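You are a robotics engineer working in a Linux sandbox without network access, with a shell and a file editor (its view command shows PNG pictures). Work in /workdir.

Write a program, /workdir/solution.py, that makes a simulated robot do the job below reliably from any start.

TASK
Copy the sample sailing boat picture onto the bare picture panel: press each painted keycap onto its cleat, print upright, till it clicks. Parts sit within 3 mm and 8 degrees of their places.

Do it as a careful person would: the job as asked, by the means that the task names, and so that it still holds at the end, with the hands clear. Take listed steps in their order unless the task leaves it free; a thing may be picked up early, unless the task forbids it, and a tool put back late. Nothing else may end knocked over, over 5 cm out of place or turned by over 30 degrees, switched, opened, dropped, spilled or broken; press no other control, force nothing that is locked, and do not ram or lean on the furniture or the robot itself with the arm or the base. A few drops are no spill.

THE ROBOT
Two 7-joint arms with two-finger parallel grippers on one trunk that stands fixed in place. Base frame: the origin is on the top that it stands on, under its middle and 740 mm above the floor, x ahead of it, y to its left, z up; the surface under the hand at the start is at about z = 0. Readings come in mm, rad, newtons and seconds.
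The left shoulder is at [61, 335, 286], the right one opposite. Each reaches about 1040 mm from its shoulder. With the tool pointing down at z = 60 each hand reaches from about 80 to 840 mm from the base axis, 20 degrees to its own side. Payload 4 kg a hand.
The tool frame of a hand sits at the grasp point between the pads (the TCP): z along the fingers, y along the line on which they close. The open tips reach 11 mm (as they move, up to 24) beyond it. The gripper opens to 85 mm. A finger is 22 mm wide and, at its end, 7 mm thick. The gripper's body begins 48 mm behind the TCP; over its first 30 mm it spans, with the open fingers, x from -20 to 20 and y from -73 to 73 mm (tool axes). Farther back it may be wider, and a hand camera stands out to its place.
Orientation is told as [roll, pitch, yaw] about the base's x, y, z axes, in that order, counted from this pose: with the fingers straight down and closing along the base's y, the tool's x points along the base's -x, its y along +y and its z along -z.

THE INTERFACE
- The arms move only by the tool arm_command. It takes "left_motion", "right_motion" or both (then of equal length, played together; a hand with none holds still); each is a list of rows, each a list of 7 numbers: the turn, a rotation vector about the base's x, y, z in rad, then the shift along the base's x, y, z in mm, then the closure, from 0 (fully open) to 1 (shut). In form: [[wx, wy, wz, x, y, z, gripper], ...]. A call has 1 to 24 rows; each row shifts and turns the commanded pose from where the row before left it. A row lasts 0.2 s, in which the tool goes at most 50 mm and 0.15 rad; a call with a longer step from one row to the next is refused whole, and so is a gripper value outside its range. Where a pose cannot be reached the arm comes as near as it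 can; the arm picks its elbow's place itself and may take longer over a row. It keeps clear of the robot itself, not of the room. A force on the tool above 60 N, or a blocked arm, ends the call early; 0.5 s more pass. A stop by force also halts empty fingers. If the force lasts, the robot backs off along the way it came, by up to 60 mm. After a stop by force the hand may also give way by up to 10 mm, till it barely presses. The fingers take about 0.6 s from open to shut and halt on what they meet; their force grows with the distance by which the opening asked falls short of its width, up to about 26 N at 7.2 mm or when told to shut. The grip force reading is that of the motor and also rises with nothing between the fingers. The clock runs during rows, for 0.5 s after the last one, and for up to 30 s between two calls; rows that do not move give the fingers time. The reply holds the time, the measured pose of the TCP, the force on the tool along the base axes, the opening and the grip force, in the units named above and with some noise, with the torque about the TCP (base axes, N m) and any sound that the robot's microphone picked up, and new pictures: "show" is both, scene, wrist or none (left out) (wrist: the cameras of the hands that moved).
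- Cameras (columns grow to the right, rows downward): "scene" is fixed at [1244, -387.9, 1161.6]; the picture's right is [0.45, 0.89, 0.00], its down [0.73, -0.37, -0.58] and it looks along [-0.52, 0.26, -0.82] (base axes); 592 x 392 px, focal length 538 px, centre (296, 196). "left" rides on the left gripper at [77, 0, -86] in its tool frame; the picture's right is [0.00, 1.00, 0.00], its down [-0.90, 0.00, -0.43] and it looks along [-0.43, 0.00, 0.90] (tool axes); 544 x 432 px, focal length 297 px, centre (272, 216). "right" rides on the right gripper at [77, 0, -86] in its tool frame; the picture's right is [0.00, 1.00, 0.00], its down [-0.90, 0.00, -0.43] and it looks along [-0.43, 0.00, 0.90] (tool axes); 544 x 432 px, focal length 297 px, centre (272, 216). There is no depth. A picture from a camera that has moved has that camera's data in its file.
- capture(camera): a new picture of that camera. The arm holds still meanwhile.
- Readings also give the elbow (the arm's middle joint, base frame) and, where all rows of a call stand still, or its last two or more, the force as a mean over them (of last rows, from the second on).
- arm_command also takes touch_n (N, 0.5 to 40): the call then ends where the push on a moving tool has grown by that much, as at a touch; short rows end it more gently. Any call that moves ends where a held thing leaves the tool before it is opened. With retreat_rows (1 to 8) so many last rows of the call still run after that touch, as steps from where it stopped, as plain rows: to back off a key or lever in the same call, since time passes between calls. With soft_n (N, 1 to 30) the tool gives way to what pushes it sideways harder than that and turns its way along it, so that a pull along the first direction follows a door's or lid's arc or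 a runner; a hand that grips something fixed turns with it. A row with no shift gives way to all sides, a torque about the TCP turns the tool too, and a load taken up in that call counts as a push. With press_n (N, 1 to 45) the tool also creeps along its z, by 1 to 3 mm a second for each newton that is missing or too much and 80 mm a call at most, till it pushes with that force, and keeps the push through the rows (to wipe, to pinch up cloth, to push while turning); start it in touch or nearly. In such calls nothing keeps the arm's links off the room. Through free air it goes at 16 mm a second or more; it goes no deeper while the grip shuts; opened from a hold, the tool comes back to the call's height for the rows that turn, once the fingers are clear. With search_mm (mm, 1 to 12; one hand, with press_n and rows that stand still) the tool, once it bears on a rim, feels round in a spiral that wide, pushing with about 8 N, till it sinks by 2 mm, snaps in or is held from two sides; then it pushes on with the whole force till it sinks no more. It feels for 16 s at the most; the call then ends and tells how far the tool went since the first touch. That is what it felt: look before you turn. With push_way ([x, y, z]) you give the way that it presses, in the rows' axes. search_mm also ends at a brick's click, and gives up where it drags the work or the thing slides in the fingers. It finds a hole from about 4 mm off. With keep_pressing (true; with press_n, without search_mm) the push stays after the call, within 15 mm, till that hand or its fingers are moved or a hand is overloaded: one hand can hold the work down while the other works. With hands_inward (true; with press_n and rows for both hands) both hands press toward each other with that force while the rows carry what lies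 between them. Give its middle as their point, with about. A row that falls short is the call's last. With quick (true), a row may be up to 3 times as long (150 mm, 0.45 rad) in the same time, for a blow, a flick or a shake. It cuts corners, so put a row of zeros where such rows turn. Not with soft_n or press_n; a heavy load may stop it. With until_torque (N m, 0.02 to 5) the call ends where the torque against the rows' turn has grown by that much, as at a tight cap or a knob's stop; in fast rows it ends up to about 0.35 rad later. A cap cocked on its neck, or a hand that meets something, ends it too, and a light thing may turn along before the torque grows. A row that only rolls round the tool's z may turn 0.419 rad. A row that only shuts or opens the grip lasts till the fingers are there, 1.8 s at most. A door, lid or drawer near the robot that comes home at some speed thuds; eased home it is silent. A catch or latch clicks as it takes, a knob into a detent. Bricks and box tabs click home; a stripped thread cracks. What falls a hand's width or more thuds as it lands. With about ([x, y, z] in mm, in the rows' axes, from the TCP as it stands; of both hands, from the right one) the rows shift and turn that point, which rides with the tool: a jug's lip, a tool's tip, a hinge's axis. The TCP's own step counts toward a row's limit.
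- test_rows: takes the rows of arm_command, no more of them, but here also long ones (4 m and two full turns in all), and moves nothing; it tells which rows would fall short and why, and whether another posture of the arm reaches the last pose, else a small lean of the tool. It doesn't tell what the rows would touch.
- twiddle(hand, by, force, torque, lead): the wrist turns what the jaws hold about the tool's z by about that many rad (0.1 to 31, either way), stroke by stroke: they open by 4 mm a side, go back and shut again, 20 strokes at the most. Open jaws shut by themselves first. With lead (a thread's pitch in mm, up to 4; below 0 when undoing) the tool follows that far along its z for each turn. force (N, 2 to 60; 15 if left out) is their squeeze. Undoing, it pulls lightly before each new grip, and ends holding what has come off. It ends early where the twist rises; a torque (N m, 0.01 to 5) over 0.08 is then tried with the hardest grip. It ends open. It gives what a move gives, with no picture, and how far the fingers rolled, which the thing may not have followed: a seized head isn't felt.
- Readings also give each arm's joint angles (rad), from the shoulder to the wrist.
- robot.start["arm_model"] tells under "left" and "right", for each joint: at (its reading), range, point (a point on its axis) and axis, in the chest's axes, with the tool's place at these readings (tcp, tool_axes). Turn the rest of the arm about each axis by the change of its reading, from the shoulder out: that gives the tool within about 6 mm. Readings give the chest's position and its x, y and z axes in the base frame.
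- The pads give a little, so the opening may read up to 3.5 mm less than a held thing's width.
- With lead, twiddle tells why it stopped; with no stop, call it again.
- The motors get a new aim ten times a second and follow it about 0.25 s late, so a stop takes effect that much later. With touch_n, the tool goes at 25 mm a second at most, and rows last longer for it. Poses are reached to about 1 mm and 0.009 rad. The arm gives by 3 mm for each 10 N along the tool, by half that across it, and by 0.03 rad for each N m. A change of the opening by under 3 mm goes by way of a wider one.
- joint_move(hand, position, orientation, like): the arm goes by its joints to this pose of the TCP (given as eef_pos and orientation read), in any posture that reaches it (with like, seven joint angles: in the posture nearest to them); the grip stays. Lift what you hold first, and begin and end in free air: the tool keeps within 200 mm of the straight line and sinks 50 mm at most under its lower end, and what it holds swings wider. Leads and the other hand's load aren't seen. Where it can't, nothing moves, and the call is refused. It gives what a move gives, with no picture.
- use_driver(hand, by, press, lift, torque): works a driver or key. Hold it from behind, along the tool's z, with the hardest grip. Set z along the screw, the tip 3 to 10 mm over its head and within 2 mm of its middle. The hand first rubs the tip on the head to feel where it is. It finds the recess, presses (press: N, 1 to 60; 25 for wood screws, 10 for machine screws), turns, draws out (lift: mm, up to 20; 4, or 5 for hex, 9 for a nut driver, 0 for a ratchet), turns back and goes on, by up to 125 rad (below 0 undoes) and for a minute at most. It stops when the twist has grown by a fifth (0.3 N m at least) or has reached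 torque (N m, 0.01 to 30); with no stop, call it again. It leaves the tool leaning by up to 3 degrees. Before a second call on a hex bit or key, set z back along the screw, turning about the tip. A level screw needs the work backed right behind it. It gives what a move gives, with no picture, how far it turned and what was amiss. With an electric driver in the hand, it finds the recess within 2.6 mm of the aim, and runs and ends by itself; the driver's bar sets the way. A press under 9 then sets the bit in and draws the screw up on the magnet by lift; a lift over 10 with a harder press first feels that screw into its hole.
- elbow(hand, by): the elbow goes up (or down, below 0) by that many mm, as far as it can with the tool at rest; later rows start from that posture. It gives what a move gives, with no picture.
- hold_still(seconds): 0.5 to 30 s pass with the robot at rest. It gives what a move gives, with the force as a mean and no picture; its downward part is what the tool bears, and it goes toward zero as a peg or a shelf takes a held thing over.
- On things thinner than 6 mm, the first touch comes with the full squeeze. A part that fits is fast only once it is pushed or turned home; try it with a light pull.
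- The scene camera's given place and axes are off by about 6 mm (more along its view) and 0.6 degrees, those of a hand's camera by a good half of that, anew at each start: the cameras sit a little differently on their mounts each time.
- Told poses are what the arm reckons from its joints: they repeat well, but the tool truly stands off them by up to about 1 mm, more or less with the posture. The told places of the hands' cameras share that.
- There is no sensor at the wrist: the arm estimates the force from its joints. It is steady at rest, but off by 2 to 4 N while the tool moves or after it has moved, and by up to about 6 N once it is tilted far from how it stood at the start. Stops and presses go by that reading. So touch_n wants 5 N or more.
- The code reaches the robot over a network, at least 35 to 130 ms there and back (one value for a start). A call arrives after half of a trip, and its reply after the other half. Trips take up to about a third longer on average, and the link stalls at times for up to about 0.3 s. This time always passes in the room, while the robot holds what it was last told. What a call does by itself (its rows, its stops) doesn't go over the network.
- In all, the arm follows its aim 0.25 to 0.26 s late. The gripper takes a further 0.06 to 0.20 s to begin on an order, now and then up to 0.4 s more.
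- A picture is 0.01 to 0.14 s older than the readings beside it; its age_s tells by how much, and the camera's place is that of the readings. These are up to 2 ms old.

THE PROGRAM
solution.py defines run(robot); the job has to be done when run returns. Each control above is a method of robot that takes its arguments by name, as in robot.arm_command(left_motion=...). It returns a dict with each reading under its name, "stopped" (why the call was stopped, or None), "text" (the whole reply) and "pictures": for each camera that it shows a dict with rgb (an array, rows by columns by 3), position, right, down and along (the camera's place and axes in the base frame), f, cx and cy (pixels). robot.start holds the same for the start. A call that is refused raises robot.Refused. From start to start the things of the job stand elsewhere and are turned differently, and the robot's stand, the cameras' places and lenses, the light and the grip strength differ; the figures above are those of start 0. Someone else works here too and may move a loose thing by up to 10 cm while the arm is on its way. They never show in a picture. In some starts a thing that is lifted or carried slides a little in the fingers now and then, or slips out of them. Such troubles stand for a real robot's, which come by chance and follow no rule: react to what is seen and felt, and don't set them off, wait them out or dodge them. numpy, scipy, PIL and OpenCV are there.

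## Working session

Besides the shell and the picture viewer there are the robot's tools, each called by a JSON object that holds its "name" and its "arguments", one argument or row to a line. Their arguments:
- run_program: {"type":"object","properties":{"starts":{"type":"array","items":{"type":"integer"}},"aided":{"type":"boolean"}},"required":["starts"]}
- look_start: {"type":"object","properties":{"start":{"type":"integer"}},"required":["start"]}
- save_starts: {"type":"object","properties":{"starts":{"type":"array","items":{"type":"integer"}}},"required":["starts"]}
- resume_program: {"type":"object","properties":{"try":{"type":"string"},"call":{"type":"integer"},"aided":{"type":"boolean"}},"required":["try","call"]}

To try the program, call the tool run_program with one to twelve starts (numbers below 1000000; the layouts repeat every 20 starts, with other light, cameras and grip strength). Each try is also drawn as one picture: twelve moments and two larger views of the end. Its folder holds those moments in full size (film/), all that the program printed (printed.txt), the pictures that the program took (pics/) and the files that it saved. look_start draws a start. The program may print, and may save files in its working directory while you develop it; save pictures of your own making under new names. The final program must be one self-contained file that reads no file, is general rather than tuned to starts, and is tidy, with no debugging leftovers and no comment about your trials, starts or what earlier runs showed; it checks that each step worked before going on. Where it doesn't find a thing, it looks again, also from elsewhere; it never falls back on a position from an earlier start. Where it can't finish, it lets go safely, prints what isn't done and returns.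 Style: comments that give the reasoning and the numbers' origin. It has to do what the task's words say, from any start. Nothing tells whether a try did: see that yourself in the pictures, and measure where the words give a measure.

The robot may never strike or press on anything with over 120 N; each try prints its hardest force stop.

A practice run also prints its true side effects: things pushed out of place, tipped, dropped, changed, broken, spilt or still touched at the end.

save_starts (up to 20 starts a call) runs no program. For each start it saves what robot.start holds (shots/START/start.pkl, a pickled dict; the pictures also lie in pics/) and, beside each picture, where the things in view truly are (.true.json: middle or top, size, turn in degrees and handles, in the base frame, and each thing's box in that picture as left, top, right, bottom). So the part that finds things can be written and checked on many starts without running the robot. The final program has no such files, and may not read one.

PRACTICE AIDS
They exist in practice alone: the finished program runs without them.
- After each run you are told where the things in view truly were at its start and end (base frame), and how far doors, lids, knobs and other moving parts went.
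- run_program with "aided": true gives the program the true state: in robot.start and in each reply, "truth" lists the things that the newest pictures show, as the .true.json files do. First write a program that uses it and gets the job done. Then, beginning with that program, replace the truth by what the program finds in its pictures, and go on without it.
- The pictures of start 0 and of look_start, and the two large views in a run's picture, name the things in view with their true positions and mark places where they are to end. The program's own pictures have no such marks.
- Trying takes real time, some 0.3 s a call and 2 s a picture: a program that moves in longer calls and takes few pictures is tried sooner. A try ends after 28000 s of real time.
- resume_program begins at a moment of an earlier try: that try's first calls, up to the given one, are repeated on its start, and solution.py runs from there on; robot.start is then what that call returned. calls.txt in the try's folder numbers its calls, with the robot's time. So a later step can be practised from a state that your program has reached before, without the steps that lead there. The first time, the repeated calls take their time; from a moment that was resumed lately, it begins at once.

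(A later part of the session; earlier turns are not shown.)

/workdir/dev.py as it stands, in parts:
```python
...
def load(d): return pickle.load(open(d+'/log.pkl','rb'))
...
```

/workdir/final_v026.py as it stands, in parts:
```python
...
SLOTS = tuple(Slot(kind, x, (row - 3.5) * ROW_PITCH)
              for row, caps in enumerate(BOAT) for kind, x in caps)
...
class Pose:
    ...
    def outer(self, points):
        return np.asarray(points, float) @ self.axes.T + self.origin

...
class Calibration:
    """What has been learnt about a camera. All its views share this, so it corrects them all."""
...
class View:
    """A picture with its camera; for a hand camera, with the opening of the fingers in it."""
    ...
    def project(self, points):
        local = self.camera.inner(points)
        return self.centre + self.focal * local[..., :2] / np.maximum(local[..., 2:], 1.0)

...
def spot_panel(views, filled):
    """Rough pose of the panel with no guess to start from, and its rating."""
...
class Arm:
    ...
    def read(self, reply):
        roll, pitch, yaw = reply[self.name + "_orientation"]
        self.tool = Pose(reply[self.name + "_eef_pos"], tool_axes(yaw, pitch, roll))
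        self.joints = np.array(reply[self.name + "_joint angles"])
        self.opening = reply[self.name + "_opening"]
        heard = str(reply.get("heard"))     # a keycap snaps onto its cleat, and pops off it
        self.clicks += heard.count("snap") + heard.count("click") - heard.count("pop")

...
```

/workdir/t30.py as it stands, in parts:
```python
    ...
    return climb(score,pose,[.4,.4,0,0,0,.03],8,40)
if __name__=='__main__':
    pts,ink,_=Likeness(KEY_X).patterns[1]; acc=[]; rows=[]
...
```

{"name": "run_program", "arguments": {
  "starts": [100,101,102,103,104,105,106,107,108,109,110,111]
}}

```text
start 100: the program ran to its end; ended at 968 s after 417 calls; force stops 0; side effects: none; picture: runs/026_start100/film.png
truly, at the start (base frame, mm): bare picture panel middle [520.0, 70.0, 23.0], turned 0.0 degrees; wide painted keycap middle [587.0, -102.0, 16.0], turned 38.0 degrees; wide painted keycap middle [174.0, 55.0, 16.0], turned 75.0 degrees; wide painted keycap middle [686.0, 100.0, 16.0], turned 149.0 degrees; long painted keycap middle [867.0, -90.0, 16.0], turned -90.0 degrees; long painted keycap middle [727.0, -90.0, 16.0], turned -123.0 degrees; painted space bar middle [277.0, 157.0, 16.0], turned -95.0 degrees; square painted keycap middle [763.0, 114.0, 16.0], turned 27.0 degrees; square painted keycap middle [770.0, -209.0, 7.0], turned 28.0 degrees; wide painted keycap middle [389.0, -169.0, 7.0], turned 50.0 degrees; wide painted keycap middle [767.0, 51.0, 16.0], turned 139.0 degrees; wide painted keycap middle [308.0, -159.0, 7.0], turned 179.0 degrees; square painted keycap middle [767.0, 201.0, 16.0], turned -153.0 degrees; wide painted keycap middle [365.0, -21.0, 16.0], turned 93.0 degrees; square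 painted keycap middle [295.0, 36.0, 16.0], turned 164.0 degrees; wide painted keycap middle [234.0, -257.0, 7.0], turned 73.0 degrees
truly, at the end (base frame, mm): bare picture panel middle [521.0, 70.0, 23.0], turned 0.0 degrees; wide painted keycap middle [578.0, -32.0, 38.0], turned 0.0 degrees; wide painted keycap middle [464.0, -32.0, 38.0], turned 1.0 degrees; wide painted keycap middle [521.0, -32.0, 38.0], turned 0.0 degrees; long painted keycap middle [548.0, -3.0, 38.0], turned 0.0 degrees; long painted keycap middle [495.0, -3.0, 38.0], turned 0.0 degrees; painted space bar middle [521.0, 26.0, 38.0], turned -180.0 degrees; square painted keycap middle [451.0, 26.0, 38.0], turned -1.0 degrees; square painted keycap middle [591.0, 27.0, 38.0], turned 1.0 degrees; wide painted keycap middle [585.0, 55.0, 38.0], turned 0.0 degrees; wide painted keycap middle [546.0, 113.0, 38.0], turned 0.0 degrees; wide painted keycap middle [497.0, 55.0, 38.0], turned 0.0 degrees; square painted keycap middle [506.0, 113.0, 38.0], turned 0.0 degrees; wide painted keycap middle [546.0, 55.0, 38.0], turned 0.0 degrees; square painted keycap middle [575.0, 84.0, 38.0], turned 0.0 degrees; wide painted keycap middle [497.0, 84.0, 38.0], turned 0.0 degrees
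Done: all keycaps are clicked on.

start 101: the program ran to its end; ended at 1133 s after 449 calls; force stops 0; side effects: none; picture: runs/026_start101/film.png
truly, at the start (base frame, mm): bare picture panel middle [527.0, 66.0, 23.0], turned 0.0 degrees; wide painted keycap middle [746.0, -6.0, 16.0], turned 18.0 degrees; wide painted keycap middle [408.0, -118.0, 15.0], turned -85.0 degrees; wide painted keycap middle [732.0, 181.0, 16.0], turned -80.0 degrees; long painted keycap middle [719.0, -126.0, 13.0], turned -97.0 degrees; long painted keycap middle [827.0, -51.0, 16.0], turned -171.0 degrees; painted space bar middle [214.0, -133.0, 13.0], turned -81.0 degrees; square painted keycap middle [688.0, -229.0, 7.0], turned 107.0 degrees; square painted keycap middle [445.0, -167.0, 7.0], turned 18.0 degrees; wide painted keycap middle [271.0, -168.0, 7.0], turned -74.0 degrees; wide painted keycap middle [705.0, 126.0, 16.0], turned -59.0 degrees; wide painted keycap middle [183.0, 32.0, 16.0], turned -156.0 degrees; square painted keycap middle [526.0, -122.0, 12.0], turned -141.0 degrees; wide painted keycap middle [224.0, 118.0, 16.0], turned -39.0 degrees; square painted keycap middle [233.0, 60.0, 16.0], turned 132.0 degrees; wide painted keycap middle [570.0, -128.0, 12.0], turned 119.0 degrees
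truly, at the end (base frame, mm): bare picture panel middle [529.0, 66.0, 23.0], turned 0.0 degrees; wide painted keycap middle [587.0, -35.0, 38.0], turned 0.0 degrees; wide painted keycap middle [473.0, -36.0, 38.0], turned 1.0 degrees; wide painted keycap middle [530.0, -35.0, 38.0], turned 0.0 degrees; long painted keycap middle [503.0, -7.0, 38.0], turned 0.0 degrees; long painted keycap middle [556.0, -6.0, 38.0], turned 0.0 degrees; painted space bar middle [529.0, 23.0, 38.0], turned -179.0 degrees; square painted keycap middle [599.0, 23.0, 38.0], turned 1.0 degrees; square painted keycap middle [460.0, 22.0, 38.0], turned 1.0 degrees; wide painted keycap middle [593.0, 52.0, 38.0], turned 0.0 degrees; wide painted keycap middle [554.0, 81.0, 38.0], turned 1.0 degrees; wide painted keycap middle [504.0, 80.0, 38.0], turned 1.0 degrees; square painted keycap middle [514.0, 110.0, 38.0], turned 0.0 degrees; wide painted keycap middle [554.0, 52.0, 38.0], turned 0.0 degrees; square painted keycap middle [583.0, 81.0, 38.0], turned 0.0 degrees; wide painted keycap middle [505.0, 51.0, 38.0], turned 2.0 degrees
Setback: the right arm stopped: stopped in row 16 (right hand): the held thing left the tool; the commanded pose is now the measured one.
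Setback: the brown X is not where it was seen.
Setback: the left arm stopped: stopped in row 7 (left hand): the held thing left the tool; the commanded pose is now the measured one.
Done: all keycaps are clicked on.

start 102: the program ran to its end; ended at 1609 s after 588 calls; force stops 0; side effects: none; picture: runs/026_start102/film.png
truly, at the start (base frame, mm): bare picture panel middle [480.0, -70.0, 23.0], turned -180.0 degrees; wide painted keycap middle [544.0, 212.0, 7.0], turned 110.0 degrees; wide painted keycap middle [652.0, 201.0, 7.0], turned -21.0 degrees; wide painted keycap middle [165.0, -186.0, 16.0], turned 21.0 degrees; long painted keycap middle [307.0, -149.0, 16.0], turned 139.0 degrees; long painted keycap middle [400.0, 210.0, 7.0], turned -44.0 degrees; painted space bar middle [757.0, -179.0, 16.0], turned -114.0 degrees; square painted keycap middle [197.0, 223.0, 7.0], turned 74.0 degrees; square painted keycap middle [242.0, 241.0, 7.0], turned -54.0 degrees; wide painted keycap middle [782.0, 81.0, 16.0], turned 140.0 degrees; wide painted keycap middle [162.0, -103.0, 16.0], turned -31.0 degrees; wide painted keycap middle [628.0, -153.0, 16.0], turned 75.0 degrees; square painted keycap middle [196.0, 141.0, 7.0], turned 16.0 degrees; wide painted keycap middle [824.0, -31.0, 16.0], turned -44.0 degrees; square painted keycap middle [698.0, -54.0, 16.0], turned 88.0 degrees; wide painted keycap middle [765.0, 212.0, 7.0], turned -29.0 degrees
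truly, at the end (base frame, mm): bare picture panel middle [481.0, -70.0, 23.0], turned -180.0 degrees; wide painted keycap middle [538.0, 32.0, 38.0], turned -180.0 degrees; wide painted keycap middle [424.0, 31.0, 38.0], turned -180.0 degrees; wide painted keycap middle [481.0, 32.0, 38.0], turned 180.0 degrees; long painted keycap middle [507.0, 3.0, 38.0], turned -180.0 degrees; long painted keycap middle [454.0, 3.0, 38.0], turned 180.0 degrees; painted space bar middle [481.0, -26.0, 38.0], turned 0.0 degrees; square painted keycap middle [551.0, -26.0, 38.0], turned -179.0 degrees; square painted keycap middle [411.0, -27.0, 38.0], turned -177.0 degrees; wide painted keycap middle [456.0, -84.0, 38.0], turned 180.0 degrees; wide painted keycap middle [456.0, -55.0, 38.0], turned -180.0 degrees; wide painted keycap middle [505.0, -55.0, 38.0], turned -179.0 degrees; square painted keycap middle [535.0, -55.0, 38.0], turned -179.0 degrees; wide painted keycap middle [456.0, -113.0, 38.0], turned 180.0 degrees; square painted keycap middle [466.0, -142.0, 38.0], turned -180.0 degrees; wide painted keycap middle [506.0, -84.0, 38.0], turned -180.0 degrees
Setback: the fingers missed the white W.
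Setback: the right arm stopped: stopped in row 9 (right hand): the held thing left the tool; the commanded pose is now the measured one.
Setback: no way to take the white W.
Setback: the right arm stopped: stopped in row 17 (right hand): the held thing left the tool; the commanded pose is now the measured one.
Setback: the right arm stopped: stopped in row 16 (right hand): the held thing left the tool; the commanded pose is now the measured one.
Setback: the left arm stopped: stopped in row 14 (left hand): the held thing left the tool; the commanded pose is now the measured one.
Done: all keycaps are clicked on.

start 103: the program ran to its end; ended at 1128 s after 462 calls; force stops 0; side effects: none; picture: runs/026_start103/film.png
truly, at the start (base frame, mm): bare picture panel middle [520.0, 70.0, 23.0], turned 0.0 degrees; wide painted keycap middle [479.0, -130.0, 7.0], turned 17.0 degrees; wide painted keycap middle [245.0, -246.0, 7.0], turned 6.0 degrees; wide painted keycap middle [873.0, 29.0, 16.0], turned 149.0 degrees; long painted keycap middle [790.0, 14.0, 16.0], turned 163.0 degrees; long painted keycap middle [709.0, 15.0, 16.0], turned -66.0 degrees; painted space bar middle [361.0, 113.0, 16.0], turned -102.0 degrees; square painted keycap middle [434.0, -147.0, 7.0], turned -142.0 degrees; square painted keycap middle [775.0, -193.0, 7.0], turned -170.0 degrees; wide painted keycap middle [364.0, 208.0, 16.0], turned -162.0 degrees; wide painted keycap middle [814.0, 120.0, 16.0], turned -57.0 degrees; wide painted keycap middle [534.0, -203.0, 7.0], turned -83.0 degrees; square painted keycap middle [755.0, 184.0, 16.0], turned -88.0 degrees; wide painted keycap middle [268.0, -98.0, 16.0], turned 20.0 degrees; square painted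 keycap middle [304.0, 168.0, 16.0], turned -134.0 degrees; wide painted keycap middle [381.0, -177.0, 7.0], turned -45.0 degrees
truly, at the end (base frame, mm): bare picture panel middle [522.0, 69.0, 23.0], turned 0.0 degrees; wide painted keycap middle [522.0, -33.0, 38.0], turned 0.0 degrees; wide painted keycap middle [465.0, -33.0, 38.0], turned 1.0 degrees; wide painted keycap middle [579.0, -33.0, 38.0], turned 1.0 degrees; long painted keycap middle [549.0, -4.0, 38.0], turned 0.0 degrees; long painted keycap middle [496.0, -4.0, 38.0], turned 0.0 degrees; painted space bar middle [522.0, 25.0, 38.0], turned -180.0 degrees; square painted keycap middle [592.0, 25.0, 38.0], turned 1.0 degrees; square painted keycap middle [452.0, 25.0, 38.0], turned -1.0 degrees; wide painted keycap middle [547.0, 54.0, 38.0], turned 1.0 degrees; wide painted keycap middle [547.0, 112.0, 38.0], turned 0.0 degrees; wide painted keycap middle [497.0, 83.0, 38.0], turned 0.0 degrees; square painted keycap middle [507.0, 112.0, 38.0], turned -3.0 degrees; wide painted keycap middle [586.0, 54.0, 38.0], turned 0.0 degrees; square painted keycap middle [576.0, 83.0, 38.0], turned 0.0 degrees; wide painted keycap middle [498.0, 54.0, 38.0], turned 1.0 degrees
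Done: all keycaps are clicked on.

start 104: the program ran to its end; ended at 1035 s after 447 calls; force stops 0; side effects: none; picture: runs/026_start104/film.png
truly, at the start (base frame, mm): bare picture panel middle [480.0, -70.0, 23.0], turned 180.0 degrees; wide painted keycap middle [358.0, 245.0, 7.0], turned 114.0 degrees; wide painted keycap middle [623.0, 191.0, 7.0], turned -155.0 degrees; wide painted keycap middle [166.0, 100.0, 16.0], turned -81.0 degrees; long painted keycap middle [396.0, 169.0, 7.0], turned 135.0 degrees; long painted keycap middle [186.0, -168.0, 16.0], turned -103.0 degrees; painted space bar middle [723.0, -58.0, 16.0], turned -134.0 degrees; square painted keycap middle [226.0, -177.0, 16.0], turned -80.0 degrees; square painted keycap middle [251.0, 213.0, 7.0], turned 85.0 degrees; wide painted keycap middle [536.0, 180.0, 7.0], turned 128.0 degrees; wide painted keycap middle [137.0, -116.0, 16.0], turned 0.0 degrees; wide painted keycap middle [649.0, -180.0, 16.0], turned 18.0 degrees; square painted keycap middle [302.0, -161.0, 16.0], turned 24.0 degrees; wide painted keycap middle [597.0, 267.0, 7.0], turned -112.0 degrees; square painted keycap middle [795.0, 19.0, 16.0], turned -114.0 degrees; wide painted keycap middle [810.0, -105.0, 16.0], turned 83.0 degrees
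truly, at the end (base frame, mm): bare picture panel middle [481.0, -70.0, 23.0], turned 180.0 degrees; wide painted keycap middle [481.0, 32.0, 38.0], turned 180.0 degrees; wide painted keycap middle [424.0, 32.0, 38.0], turned 180.0 degrees; wide painted keycap middle [538.0, 32.0, 38.0], turned 180.0 degrees; long painted keycap middle [507.0, 3.0, 38.0], turned 180.0 degrees; long painted keycap middle [454.0, 3.0, 38.0], turned 180.0 degrees; painted space bar middle [481.0, -26.0, 38.0], turned 0.0 degrees; square painted keycap middle [411.0, -26.0, 38.0], turned -177.0 degrees; square painted keycap middle [551.0, -26.0, 38.0], turned 179.0 degrees; wide painted keycap middle [417.0, -55.0, 38.0], turned 180.0 degrees; wide painted keycap middle [456.0, -84.0, 38.0], turned 179.0 degrees; wide painted keycap middle [505.0, -55.0, 38.0], turned 180.0 degrees; square painted keycap middle [535.0, -55.0, 38.0], turned -179.0 degrees; wide painted keycap middle [456.0, -113.0, 38.0], turned 180.0 degrees; square painted keycap middle [465.0, -142.0, 38.0], turned 179.0 degrees; wide painted keycap middle [505.0, -84.0, 38.0], turned 180.0 degrees
Done: all keycaps are clicked on.

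start 105: the program ran to its end; ended at 1010 s after 430 calls; force stops 0; side effects: none; picture: runs/026_start105/film.png
truly, at the start (base frame, mm): bare picture panel middle [520.0, 70.0, 23.0], turned 0.0 degrees; wide painted keycap middle [800.0, 19.0, 16.0], turned -33.0 degrees; wide painted keycap middle [207.0, -194.0, 7.0], turned 135.0 degrees; wide painted keycap middle [768.0, -269.0, 7.0], turned 42.0 degrees; long painted keycap middle [464.0, -180.0, 7.0], turned -172.0 degrees; long painted keycap middle [683.0, -188.0, 7.0], turned -132.0 degrees; painted space bar middle [256.0, 148.0, 16.0], turned 138.0 degrees; square painted keycap middle [367.0, 16.0, 16.0], turned 92.0 degrees; square painted keycap middle [726.0, 30.0, 16.0], turned -127.0 degrees; wide painted keycap middle [425.0, -132.0, 7.0], turned 173.0 degrees; wide painted keycap middle [736.0, 123.0, 16.0], turned -168.0 degrees; wide painted keycap middle [280.0, 5.0, 16.0], turned 135.0 degrees; square painted keycap middle [804.0, 93.0, 16.0], turned 108.0 degrees; wide painted keycap middle [167.0, 38.0, 16.0], turned -47.0 degrees; square painted keycap middle [329.0, -1.0, 16.0], turned -26.0 degrees; wide painted keycap middle [589.0, -149.0, 7.0], turned -121.0 degrees
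truly, at the end (base frame, mm): bare picture panel middle [521.0, 69.0, 23.0], turned 0.0 degrees; wide painted keycap middle [578.0, -32.0, 38.0], turned 0.0 degrees; wide painted keycap middle [464.0, -32.0, 38.0], turned -1.0 degrees; wide painted keycap middle [521.0, -32.0, 38.0], turned 0.0 degrees; long painted keycap middle [495.0, -3.0, 38.0], turned 0.0 degrees; long painted keycap middle [548.0, -3.0, 38.0], turned 0.0 degrees; painted space bar middle [521.0, 26.0, 38.0], turned 0.0 degrees; square painted keycap middle [451.0, 26.0, 38.0], turned 0.0 degrees; square painted keycap middle [591.0, 26.0, 38.0], turned 0.0 degrees; wide painted keycap middle [585.0, 55.0, 38.0], turned 0.0 degrees; wide painted keycap middle [546.0, 113.0, 38.0], turned 0.0 degrees; wide painted keycap middle [497.0, 55.0, 38.0], turned 0.0 degrees; square painted keycap middle [506.0, 113.0, 38.0], turned -1.0 degrees; wide painted keycap middle [546.0, 55.0, 38.0], turned 0.0 degrees; square painted keycap middle [575.0, 84.0, 38.0], turned 0.0 degrees; wide painted keycap middle [497.0, 84.0, 38.0], turned 0.0 degrees
Done: all keycaps are clicked on.

start 106: the program ran to its end; ended at 1098 s after 456 calls; force stops 0; side effects: none; picture: runs/026_start106/film.png
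truly, at the start (base frame, mm): bare picture panel middle [520.0, 70.0, 23.0], turned 0.0 degrees; wide painted keycap middle [704.0, 2.0, 16.0], turned -32.0 degrees; wide painted keycap middle [204.0, -1.0, 16.0], turned 108.0 degrees; wide painted keycap middle [710.0, 192.0, 16.0], turned -139.0 degrees; long painted keycap middle [546.0, -191.0, 7.0], turned -90.0 degrees; long painted keycap middle [668.0, 105.0, 16.0], turned -70.0 degrees; painted space bar middle [315.0, 187.0, 16.0], turned 101.0 degrees; square painted keycap middle [506.0, -171.0, 7.0], turned -127.0 degrees; square painted keycap middle [647.0, -157.0, 7.0], turned -36.0 degrees; wide painted keycap middle [236.0, -65.0, 16.0], turned -24.0 degrees; wide painted keycap middle [726.0, 102.0, 16.0], turned -117.0 degrees; wide painted keycap middle [422.0, -246.0, 7.0], turned -159.0 degrees; square painted keycap middle [750.0, -36.0, 16.0], turned 41.0 degrees; wide painted keycap middle [231.0, -210.0, 7.0], turned 113.0 degrees; square painted keycap middle [503.0, -121.0, 7.0], turned -170.0 degrees; wide painted keycap middle [600.0, -163.0, 7.0], turned 178.0 degrees
truly, at the end (base frame, mm): bare picture panel middle [522.0, 70.0, 23.0], turned 0.0 degrees; wide painted keycap middle [579.0, -32.0, 38.0], turned 0.0 degrees; wide painted keycap middle [465.0, -32.0, 38.0], turned 0.0 degrees; wide painted keycap middle [522.0, -32.0, 38.0], turned 0.0 degrees; long painted keycap middle [548.0, -3.0, 38.0], turned 0.0 degrees; long painted keycap middle [495.0, -3.0, 38.0], turned 0.0 degrees; painted space bar middle [522.0, 26.0, 38.0], turned 0.0 degrees; square painted keycap middle [452.0, 26.0, 38.0], turned -1.0 degrees; square painted keycap middle [592.0, 26.0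, 38.0], turned 0.0 degrees; wide painted keycap middle [546.0, 55.0, 38.0], turned -1.0 degrees; wide painted keycap middle [546.0, 113.0, 38.0], turned 0.0 degrees; wide painted keycap middle [497.0, 55.0, 38.0], turned 0.0 degrees; square painted keycap middle [506.0, 113.0, 38.0], turned 2.0 degrees; wide painted keycap middle [585.0, 55.0, 38.0], turned 0.0 degrees; square painted keycap middle [576.0, 84.0, 38.0], turned 0.0 degrees; wide painted keycap middle [497.0, 84.0, 38.0], turned 0.0 degrees
Setback: the fingers missed the white Enter.
Done: all keycaps are clicked on.

start 107: the program ran to its end; ended at 1109 s after 446 calls; force stops 0; side effects: none; picture: runs/026_start107/film.png
truly, at the start (base frame, mm): bare picture panel middle [519.0, -71.0, 23.0], turned -180.0 degrees; wide painted keycap middle [530.0, 118.0, 12.0], turned 23.0 degrees; wide painted keycap middle [684.0, 103.0, 16.0], turned -77.0 degrees; wide painted keycap middle [287.0, -74.0, 16.0], turned 135.0 degrees; long painted keycap middle [438.0, 162.0, 7.0], turned -170.0 degrees; long painted keycap middle [236.0, 132.0, 11.0], turned 68.0 degrees; painted space bar middle [872.0, 15.0, 16.0], turned -86.0 degrees; square painted keycap middle [373.0, 48.0, 16.0], turned -31.0 degrees; square painted keycap middle [283.0, 105.0, 16.0], turned -126.0 degrees; wide painted keycap middle [816.0, 25.0, 16.0], turned 91.0 degrees; wide painted keycap middle [205.0, -21.0, 16.0], turned -109.0 degrees; wide painted keycap middle [538.0, 202.0, 7.0], turned 31.0 degrees; square painted keycap middle [324.0, -164.0, 16.0], turned 167.0 degrees; wide painted keycap middle [820.0, 76.0, 16.0], turned 6.0 degrees; square painted keycap middle [847.0, 145.0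, 8.0], turned 54.0 degrees; wide painted keycap middle [822.0, 208.0, 7.0], turned -137.0 degrees
truly, at the end (base frame, mm): bare picture panel middle [520.0, -71.0, 23.0], turned -180.0 degrees; wide painted keycap middle [519.0, 31.0, 38.0], turned -180.0 degrees; wide painted keycap middle [462.0, 30.0, 38.0], turned -179.0 degrees; wide painted keycap middle [576.0, 31.0, 38.0], turned -180.0 degrees; long painted keycap middle [493.0, 2.0, 38.0], turned -179.0 degrees; long painted keycap middle [546.0, 2.0, 38.0], turned -180.0 degrees; painted space bar middle [520.0, -27.0, 38.0], turned -179.0 degrees; square painted keycap middle [450.0, -28.0, 38.0], turned -180.0 degrees; square painted keycap middle [590.0, -27.0, 38.0], turned -179.0 degrees; wide painted keycap middle [496.0, -114.0, 38.0], turned -180.0 degrees; wide painted keycap middle [495.0, -56.0, 38.0], turned -179.0 degrees; wide painted keycap middle [545.0, -56.0, 38.0], turned -180.0 degrees; square painted keycap middle [574.0, -56.0, 38.0], turned -178.0 degrees; wide painted keycap middle [495.0, -85.0, 38.0], turned 180.0 degrees; square painted keycap middle [505.0, -143.0, 38.0], turned -179.0 degrees; wide painted keycap middle [545.0, -85.0, 38.0], turned -180.0 degrees
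Done: all keycaps are clicked on.

start 108: the program ran to its end; ended at 1275 s after 519 calls; force stops 0; side effects: none; picture: runs/026_start108/film.png
truly, at the start (base frame, mm): bare picture panel middle [530.0, -70.0, 23.0], turned -180.0 degrees; wide painted keycap middle [570.0, 169.0, 7.0], turned 120.0 degrees; wide painted keycap middle [867.0, -99.0, 16.0], turned 22.0 degrees; wide painted keycap middle [448.0, 158.0, 7.0], turned -59.0 degrees; long painted keycap middle [203.0, -110.0, 16.0], turned -48.0 degrees; long painted keycap middle [178.0, 79.0, 16.0], turned -143.0 degrees; painted space bar middle [754.0, -162.0, 16.0], turned -139.0 degrees; square painted keycap middle [242.0, -178.0, 16.0], turned -7.0 degrees; square painted keycap middle [298.0, 208.0, 7.0], turned 162.0 degrees; wide painted keycap middle [841.0, -49.0, 16.0], turned 156.0 degrees; wide painted keycap middle [367.0, 50.0, 16.0], turned -8.0 degrees; wide painted keycap middle [637.0, 203.0, 7.0], turned 75.0 degrees; square painted keycap middle [382.0, -105.0, 16.0], turned 147.0 degrees; wide painted keycap middle [756.0, 156.0, 7.0], turned 18.0 degrees; square painted keycap middle [871.0, 57.0, 16.0], turned -147.0 degrees; wide painted keycap middle [511.0, 126.0, 11.0], turned 29.0 degrees
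truly, at the end (base frame, mm): bare picture panel middle [530.0, -71.0, 23.0], turned -180.0 degrees; wide painted keycap middle [529.0, 31.0, 38.0], turned 180.0 degrees; wide painted keycap middle [472.0, 31.0, 38.0], turned -179.0 degrees; wide painted keycap middle [586.0, 31.0, 38.0], turned -180.0 degrees; long painted keycap middle [503.0, 2.0, 38.0], turned -180.0 degrees; long painted keycap middle [556.0, 2.0, 38.0], turned 180.0 degrees; painted space bar middle [529.0, -27.0, 38.0], turned 0.0 degrees; square painted keycap middle [460.0, -27.0, 38.0], turned -180.0 degrees; square painted keycap middle [599.0, -27.0, 38.0], turned 180.0 degrees; wide painted keycap middle [505.0, -114.0, 38.0], turned -180.0 degrees; wide painted keycap middle [505.0, -56.0, 38.0], turned -180.0 degrees; wide painted keycap middle [554.0, -56.0, 38.0], turned -178.0 degrees; square painted keycap middle [584.0, -56.0, 38.0], turned -179.0 degrees; wide painted keycap middle [505.0, -85.0, 38.0], turned -179.0 degrees; square painted keycap middle [515.0, -143.0, 38.0], turned -180.0 degrees; wide painted keycap middle [554.0, -85.0, 38.0], turned -180.0 degrees
Setback: something lies on the cleat of the red Caps.
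Done: all keycaps are clicked on.

start 109: the program ran to its end; ended at 1149 s after 467 calls; force stops 0; side effects: none; picture: runs/026_start109/film.png
truly, at the start (base frame, mm): bare picture panel middle [520.0, 70.0, 23.0], turned 0.0 degrees; wide painted keycap middle [607.0, -215.0, 7.0], turned -97.0 degrees; wide painted keycap middle [220.0, -190.0, 7.0], turned 70.0 degrees; wide painted keycap middle [548.0, -151.0, 7.0], turned 124.0 degrees; long painted keycap middle [675.0, 179.0, 16.0], turned -143.0 degrees; long painted keycap middle [871.0, -42.0, 16.0], turned -51.0 degrees; painted space bar middle [280.0, 164.0, 16.0], turned -143.0 degrees; square painted keycap middle [784.0, -54.0, 16.0], turned -71.0 degrees; square painted keycap middle [839.0, 110.0, 16.0], turned 105.0 degrees; wide painted keycap middle [487.0, -107.0, 16.0], turned 95.0 degrees; wide painted keycap middle [770.0, -177.0, 7.0], turned -176.0 degrees; wide painted keycap middle [303.0, -192.0, 7.0], turned -44.0 degrees; square painted keycap middle [731.0, 147.0, 16.0], turned -151.0 degrees; wide painted keycap middle [186.0, 37.0, 16.0], turned -112.0 degrees; square painted keycap middle [411.0, -268.0, 7.0], turned 63.0 degrees; wide painted keycap middle [535.0, -226.0, 7.0], turned 101.0 degrees
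truly, at the end (base frame, mm): bare picture panel middle [522.0, 69.0, 23.0], turned 0.0 degrees; wide painted keycap middle [579.0, -33.0, 38.0], turned 0.0 degrees; wide painted keycap middle [465.0, -33.0, 38.0], turned 0.0 degrees; wide painted keycap middle [522.0, -33.0, 38.0], turned 0.0 degrees; long painted keycap middle [496.0, -4.0, 38.0], turned 0.0 degrees; long painted keycap middle [549.0, -4.0, 38.0], turned 1.0 degrees; painted space bar middle [522.0, 25.0, 38.0], turned -180.0 degrees; square painted keycap middle [452.0, 25.0, 38.0], turned 0.0 degrees; square painted keycap middle [592.0, 26.0, 38.0], turned 1.0 degrees; wide painted keycap middle [586.0, 55.0, 38.0], turned 0.0 degrees; wide painted keycap middle [546.0, 112.0, 38.0], turned 0.0 degrees; wide painted keycap middle [497.0, 54.0, 38.0], turned 0.0 degrees; square painted keycap middle [506.0, 112.0, 38.0], turned 0.0 degrees; wide painted keycap middle [547.0, 54.0, 38.0], turned 0.0 degrees; square painted keycap middle [576.0, 83.0, 38.0], turned 0.0 degrees; wide painted keycap middle [497.0, 83.0, 38.0], turned -1.0 degrees
Setback: the left arm stopped: stopped in row 7 (left hand): the held thing left the tool; the commanded pose is now the measured one.
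Setback: the red R is not where it was seen.
Done: all keycaps are clicked on.

start 110: the program ran to its end; ended at 1296 s after 495 calls; force stops 0; side effects: none; picture: runs/026_start110/film.png
truly, at the start (base frame, mm): bare picture panel middle [520.0, 70.0, 23.0], turned 0.0 degrees; wide painted keycap middle [415.0, -183.0, 7.0], turned 65.0 degrees; wide painted keycap middle [250.0, -224.0, 7.0], turned -23.0 degrees; wide painted keycap middle [812.0, 28.0, 16.0], turned 74.0 degrees; long painted keycap middle [868.0, -99.0, 16.0], turned 43.0 degrees; long painted keycap middle [700.0, -47.0, 16.0], turned 76.0 degrees; painted space bar middle [351.0, 41.0, 16.0], turned 61.0 degrees; square painted keycap middle [622.0, -101.0, 16.0], turned 33.0 degrees; square painted keycap middle [725.0, -99.0, 16.0], turned 131.0 degrees; wide painted keycap middle [300.0, -86.0, 16.0], turned -97.0 degrees; wide painted keycap middle [767.0, 181.0, 16.0], turned 68.0 degrees; wide painted keycap middle [572.0, -179.0, 7.0], turned 147.0 degrees; square painted keycap middle [514.0, -101.0, 16.0], turned 143.0 degrees; wide painted keycap middle [229.0, 27.0, 16.0], turned -130.0 degrees; square painted keycap middle [241.0, -79.0, 16.0], turned 73.0 degrees; wide painted keycap middle [184.0, 101.0, 16.0], turned -156.0 degrees
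truly, at the end (base frame, mm): bare picture panel middle [522.0, 70.0, 23.0], turned 0.0 degrees; wide painted keycap middle [522.0, -32.0, 38.0], turned 0.0 degrees; wide painted keycap middle [465.0, -32.0, 38.0], turned 0.0 degrees; wide painted keycap middle [579.0, -32.0, 38.0], turned 0.0 degrees; long painted keycap middle [548.0, -3.0, 38.0], turned 0.0 degrees; long painted keycap middle [495.0, -3.0, 38.0], turned 0.0 degrees; painted space bar middle [522.0, 26.0, 38.0], turned 0.0 degrees; square painted keycap middle [452.0, 26.0, 38.0], turned 0.0 degrees; square painted keycap middle [591.0, 26.0, 38.0], turned 0.0 degrees; wide painted keycap middle [585.0, 55.0, 38.0], turned 0.0 degrees; wide painted keycap middle [546.0, 113.0, 38.0], turned 0.0 degrees; wide painted keycap middle [497.0, 84.0, 38.0], turned 0.0 degrees; square painted keycap middle [506.0, 113.0, 38.0], turned 0.0 degrees; wide painted keycap middle [546.0, 55.0, 38.0], turned 0.0 degrees; square painted keycap middle [576.0, 84.0, 38.0], turned 0.0 degrees; wide painted keycap middle [497.0, 55.0, 38.0], turned 0.0 degrees
Setback: the white W is not where it was seen.
Setback: no arm gets a view of [871. 452.   6.].
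Setback: the white Enter is not where it was seen.
Setback: the white Enter is not where it was seen.
Setback: the white Enter is not where it was seen.
Setback: the white Enter is not where it was seen.
Setback: the white Enter is not where it was seen.
Setback: the white Enter is not where it was seen.
Setback: the white Enter is not where it was seen.
Done: all keycaps are clicked on.

start 111: the program ran to its end; ended at 1044 s after 460 calls; force stops 0; side effects: none; picture: runs/026_start111/film.png
truly, at the start (base frame, mm): bare picture panel middle [519.0, 19.0, 23.0], turned -3.0 degrees; wide painted keycap middle [680.0, -197.0, 7.0], turned -126.0 degrees; wide painted keycap middle [307.0, -120.0, 12.0], turned 98.0 degrees; wide painted keycap middle [774.0, 101.0, 16.0], turned -44.0 degrees; long painted keycap middle [581.0, -177.0, 7.0], turned 113.0 degrees; long painted keycap middle [823.0, -161.0, 7.0], turned -136.0 degrees; painted space bar middle [348.0, -229.0, 7.0], turned -29.0 degrees; square painted keycap middle [680.0, 52.0, 16.0], turned -9.0 degrees; square painted keycap middle [626.0, -236.0, 7.0], turned 170.0 degrees; wide painted keycap middle [201.0, 29.0, 16.0], turned 100.0 degrees; wide painted keycap middle [703.0, 161.0, 16.0], turned -102.0 degrees; wide painted keycap middle [280.0, 178.0, 16.0], turned -97.0 degrees; square painted keycap middle [768.0, 157.0, 16.0], turned 158.0 degrees; wide painted keycap middle [352.0, 163.0, 16.0], turned -82.0 degrees; square painted keycap middle [362.0, 89.0, 16.0], turned 145.0 degrees; wide painted keycap middle [273.0, 10.0, 16.0], turned 168.0 degrees
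truly, at the end (base frame, mm): bare picture panel middle [522.0, 18.0, 23.0], turned -3.0 degrees; wide painted keycap middle [516.0, -83.0, 38.0], turned -4.0 degrees; wide painted keycap middle [459.0, -80.0, 38.0], turned -3.0 degrees; wide painted keycap middle [573.0, -86.0, 38.0], turned -3.0 degrees; long painted keycap middle [491.0, -53.0, 38.0], turned -3.0 degrees; long painted keycap middle [544.0, -55.0, 38.0], turned -4.0 degrees; painted space bar middle [519.0, -25.0, 38.0], turned 177.0 degrees; square painted keycap middle [450.0, -21.0, 38.0], turned -5.0 degrees; square painted keycap middle [589.0, -29.0, 38.0], turned -3.0 degrees; wide painted keycap middle [545.0, 3.0, 38.0], turned -3.0 degrees; wide painted keycap middle [547.0, 32.0, 38.0], turned -3.0 degrees; wide painted keycap middle [498.0, 34.0, 38.0], turned -3.0 degrees; square painted keycap middle [509.0, 63.0, 38.0], turned -3.0 degrees; wide painted keycap middle [584.0, 1.0, 38.0], turned -3.0 degrees; square painted keycap middle [576.0, 30.0, 38.0], turned -3.0 degrees; wide painted keycap middle [496.0, 5.0, 38.0], turned -3.0 degrees
Setback: the left arm stopped: stopped (left hand): the held thing left the tool; the commanded pose is now the measured one.
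Done: all keycaps are clicked on.
```

```bash
cd /workdir; ls runs/026_start110 runs/026_start110/film; ls runs/026_start110/pics | wc -l; python -c "
from PIL import Image
import glob
for f in sorted(glob.glob('runs/026_start110/film/*'))[-4:]: print(f, Image.open(f).size if f.endswith('png') else '')
print(Image.open('runs/026_start110/film.png').size)"; ls runs/026_start110/pics | tail -4
```

```text
runs/026_start110:
calls.txt
film
film.png
pics
printed.txt
solution.py

runs/026_start110/film:
00_0s.png
01_38s.png
02_74s.png
03_141s.png
04_203s.png
05_306s.png
06_430s.png
07_603s.png
08_835s.png
09_981s.png
10_1149s.png
11_1296s.png
272
runs/026_start110/film/08_835s.png (640, 400)
runs/026_start110/film/09_981s.png (640, 400)
runs/026_start110/film/10_1149s.png (640, 400)
runs/026_start110/film/11_1296s.png (640, 400)
(1280, 1000)
549_left.json
549_left.png
550_left.json
550_left.png
```

View /workdir/runs/026_start110/film.png

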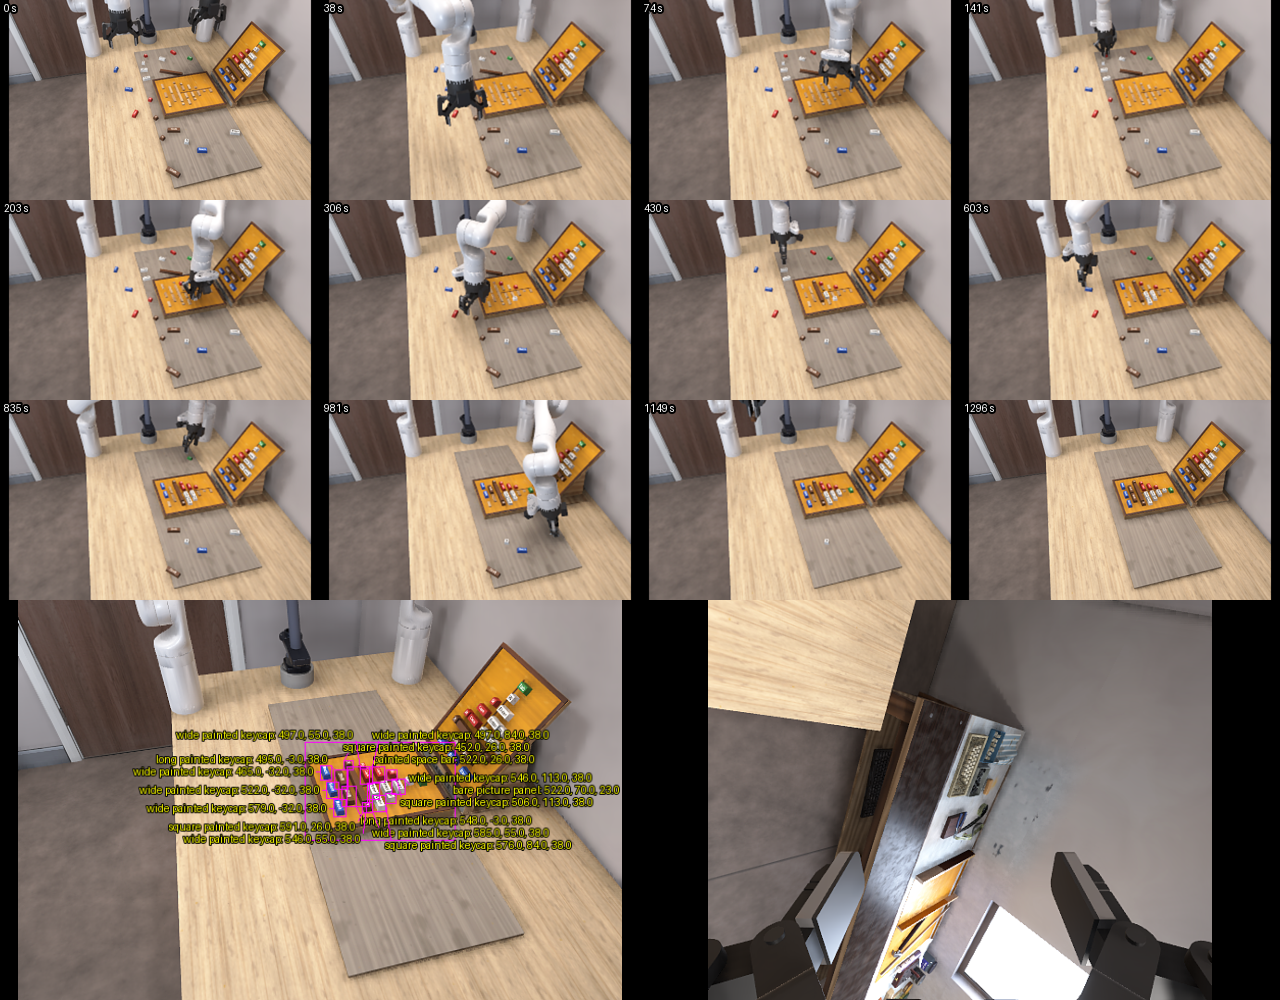

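```bash
cd /workdir && cat runs/026_start110/pics/550_left.json; cat > ends.py <<'EOF'
# last picture of each try, rectified on the tops of the keycaps
import sys,glob,json,os
exec(open('final_v026.py').read())
def loadview(f,cal=None):
    j=json.load(open(f[:-4]+'.json')); j['rgb']=cv2.imread(f)[...,::-1]; return View(j,cal or Calibration(),85.)
if __name__=='__main__':
    ims=[]
    for d in sorted(glob.glob(sys.argv[1])):
        f=sorted(glob.glob(d+'/pics/*.png'),key=lambda f:int(os.path.basename(f).split('_')[0]))[-1]; v=loadview(f)
        p,r=spot_panel([v],set(SLOTS)); s=2.1
        X,Y=np.meshgrid(np.arange(-95,95,1/s),np.arange(120,-120,-1/s))
        px=v.project(p.outer(np.dstack([X,Y,X*0+13]))).astype(np.float32)
        im=cv2.remap(v.rgb[...,::-1].copy(),px,None,cv2.INTER_CUBIC); cv2.putText(im,d.split('start')[1],(5,25),0,0.8,(0,0,0),2); ims.append(im)
    ims+=[ims[0]*0]*(-len(ims)%4); cv2.imwrite('m.png',np.vstack([np.hstack(ims[i:i+4]) for i in range(0,len(ims),4)]))
EOF
python ends.py 'runs/026_*'
```

```text
{"position": [460.8, 67.5, 317.5], "right": [-0.0003, 1.0, -0.0002], "down": [0.9031, 0.0004, 0.4294], "along": [0.4294, -0.0, -0.9031], "f": 297.2, "cx": 272.0, "cy": 216.0, "age_s": 0.036}
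```

View /workdir/m.png

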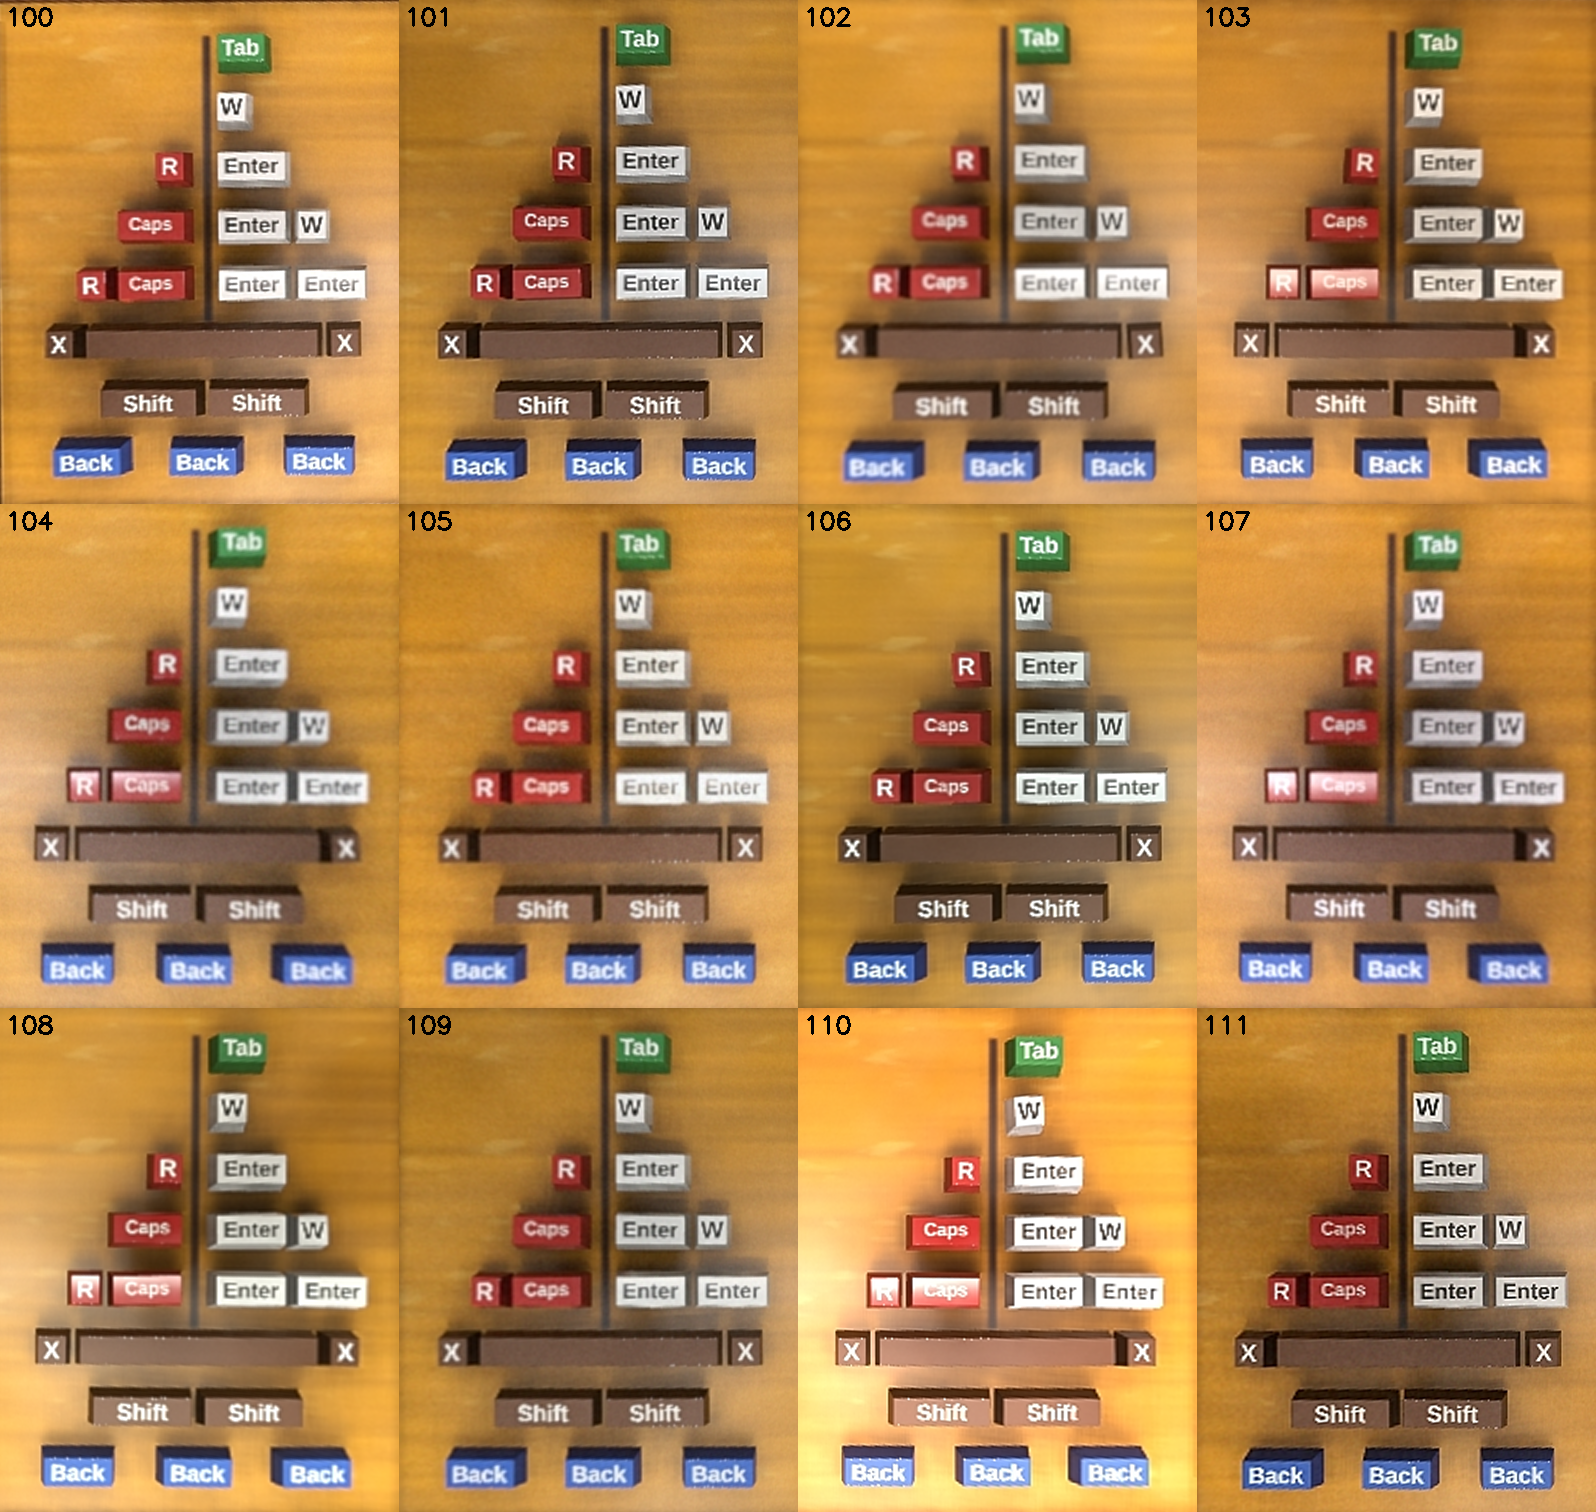

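```bash
cd /workdir && ls runs/026_start110/pics | grep png | sort -n | head -40 | tr '\n' ' '; head -5 runs/026_start110/calls.txt; cat > mm.py <<'EOF'
import sys,glob,cv2,numpy as np,os
d=sys.argv[1]; ims=[]
for n in sys.argv[2].split(','):
    for f in sorted(glob.glob('runs/%s/pics/%03d_*.png'%(d,int(n)))):
        im=cv2.resize(cv2.imread(f),(544,432)); cv2.putText(im,os.path.basename(f)[:-4],(5,20),0,0.6,(255,0,255),2); ims.append(im)
ims+=[ims[0]*0]*(-len(ims)%3); cv2.imwrite('m.png',np.vstack([np.hstack(ims[i:i+3]) for i in range(0,len(ims),3)]))
EOF
```

```text
000_left.png 000_right.png 000_scene.png 008_right.png 009_right.png 011_right.png 012_right.png 014_right.png 015_right.png 017_right.png 018_right.png 019_right.png 023_right.png 026_left.png 027_left.png 029_left.png 030_left.png 036_left.png 037_left.png 038_left.png 039_left.png 041_left.png 042_left.png 044_left.png 046_left.png 054_left.png 067_left.png 070_left.png 073_left.png 080_left.png 092_left.png 093_left.png 095_left.png 099_left.png 108_left.png 120_left.png 121_left.png 122_left.png 123_left.png 129_left.png 1 6.4 s arm_command
2 8.4 s arm_command
3 13.9 s arm_command
4 19.3 s arm_command
5 23.1 s arm_command
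```

```bash
cd /workdir && python mm.py 026_start110 36,37,38,39,41,42,17,18,26
```

```text
(no output)
```

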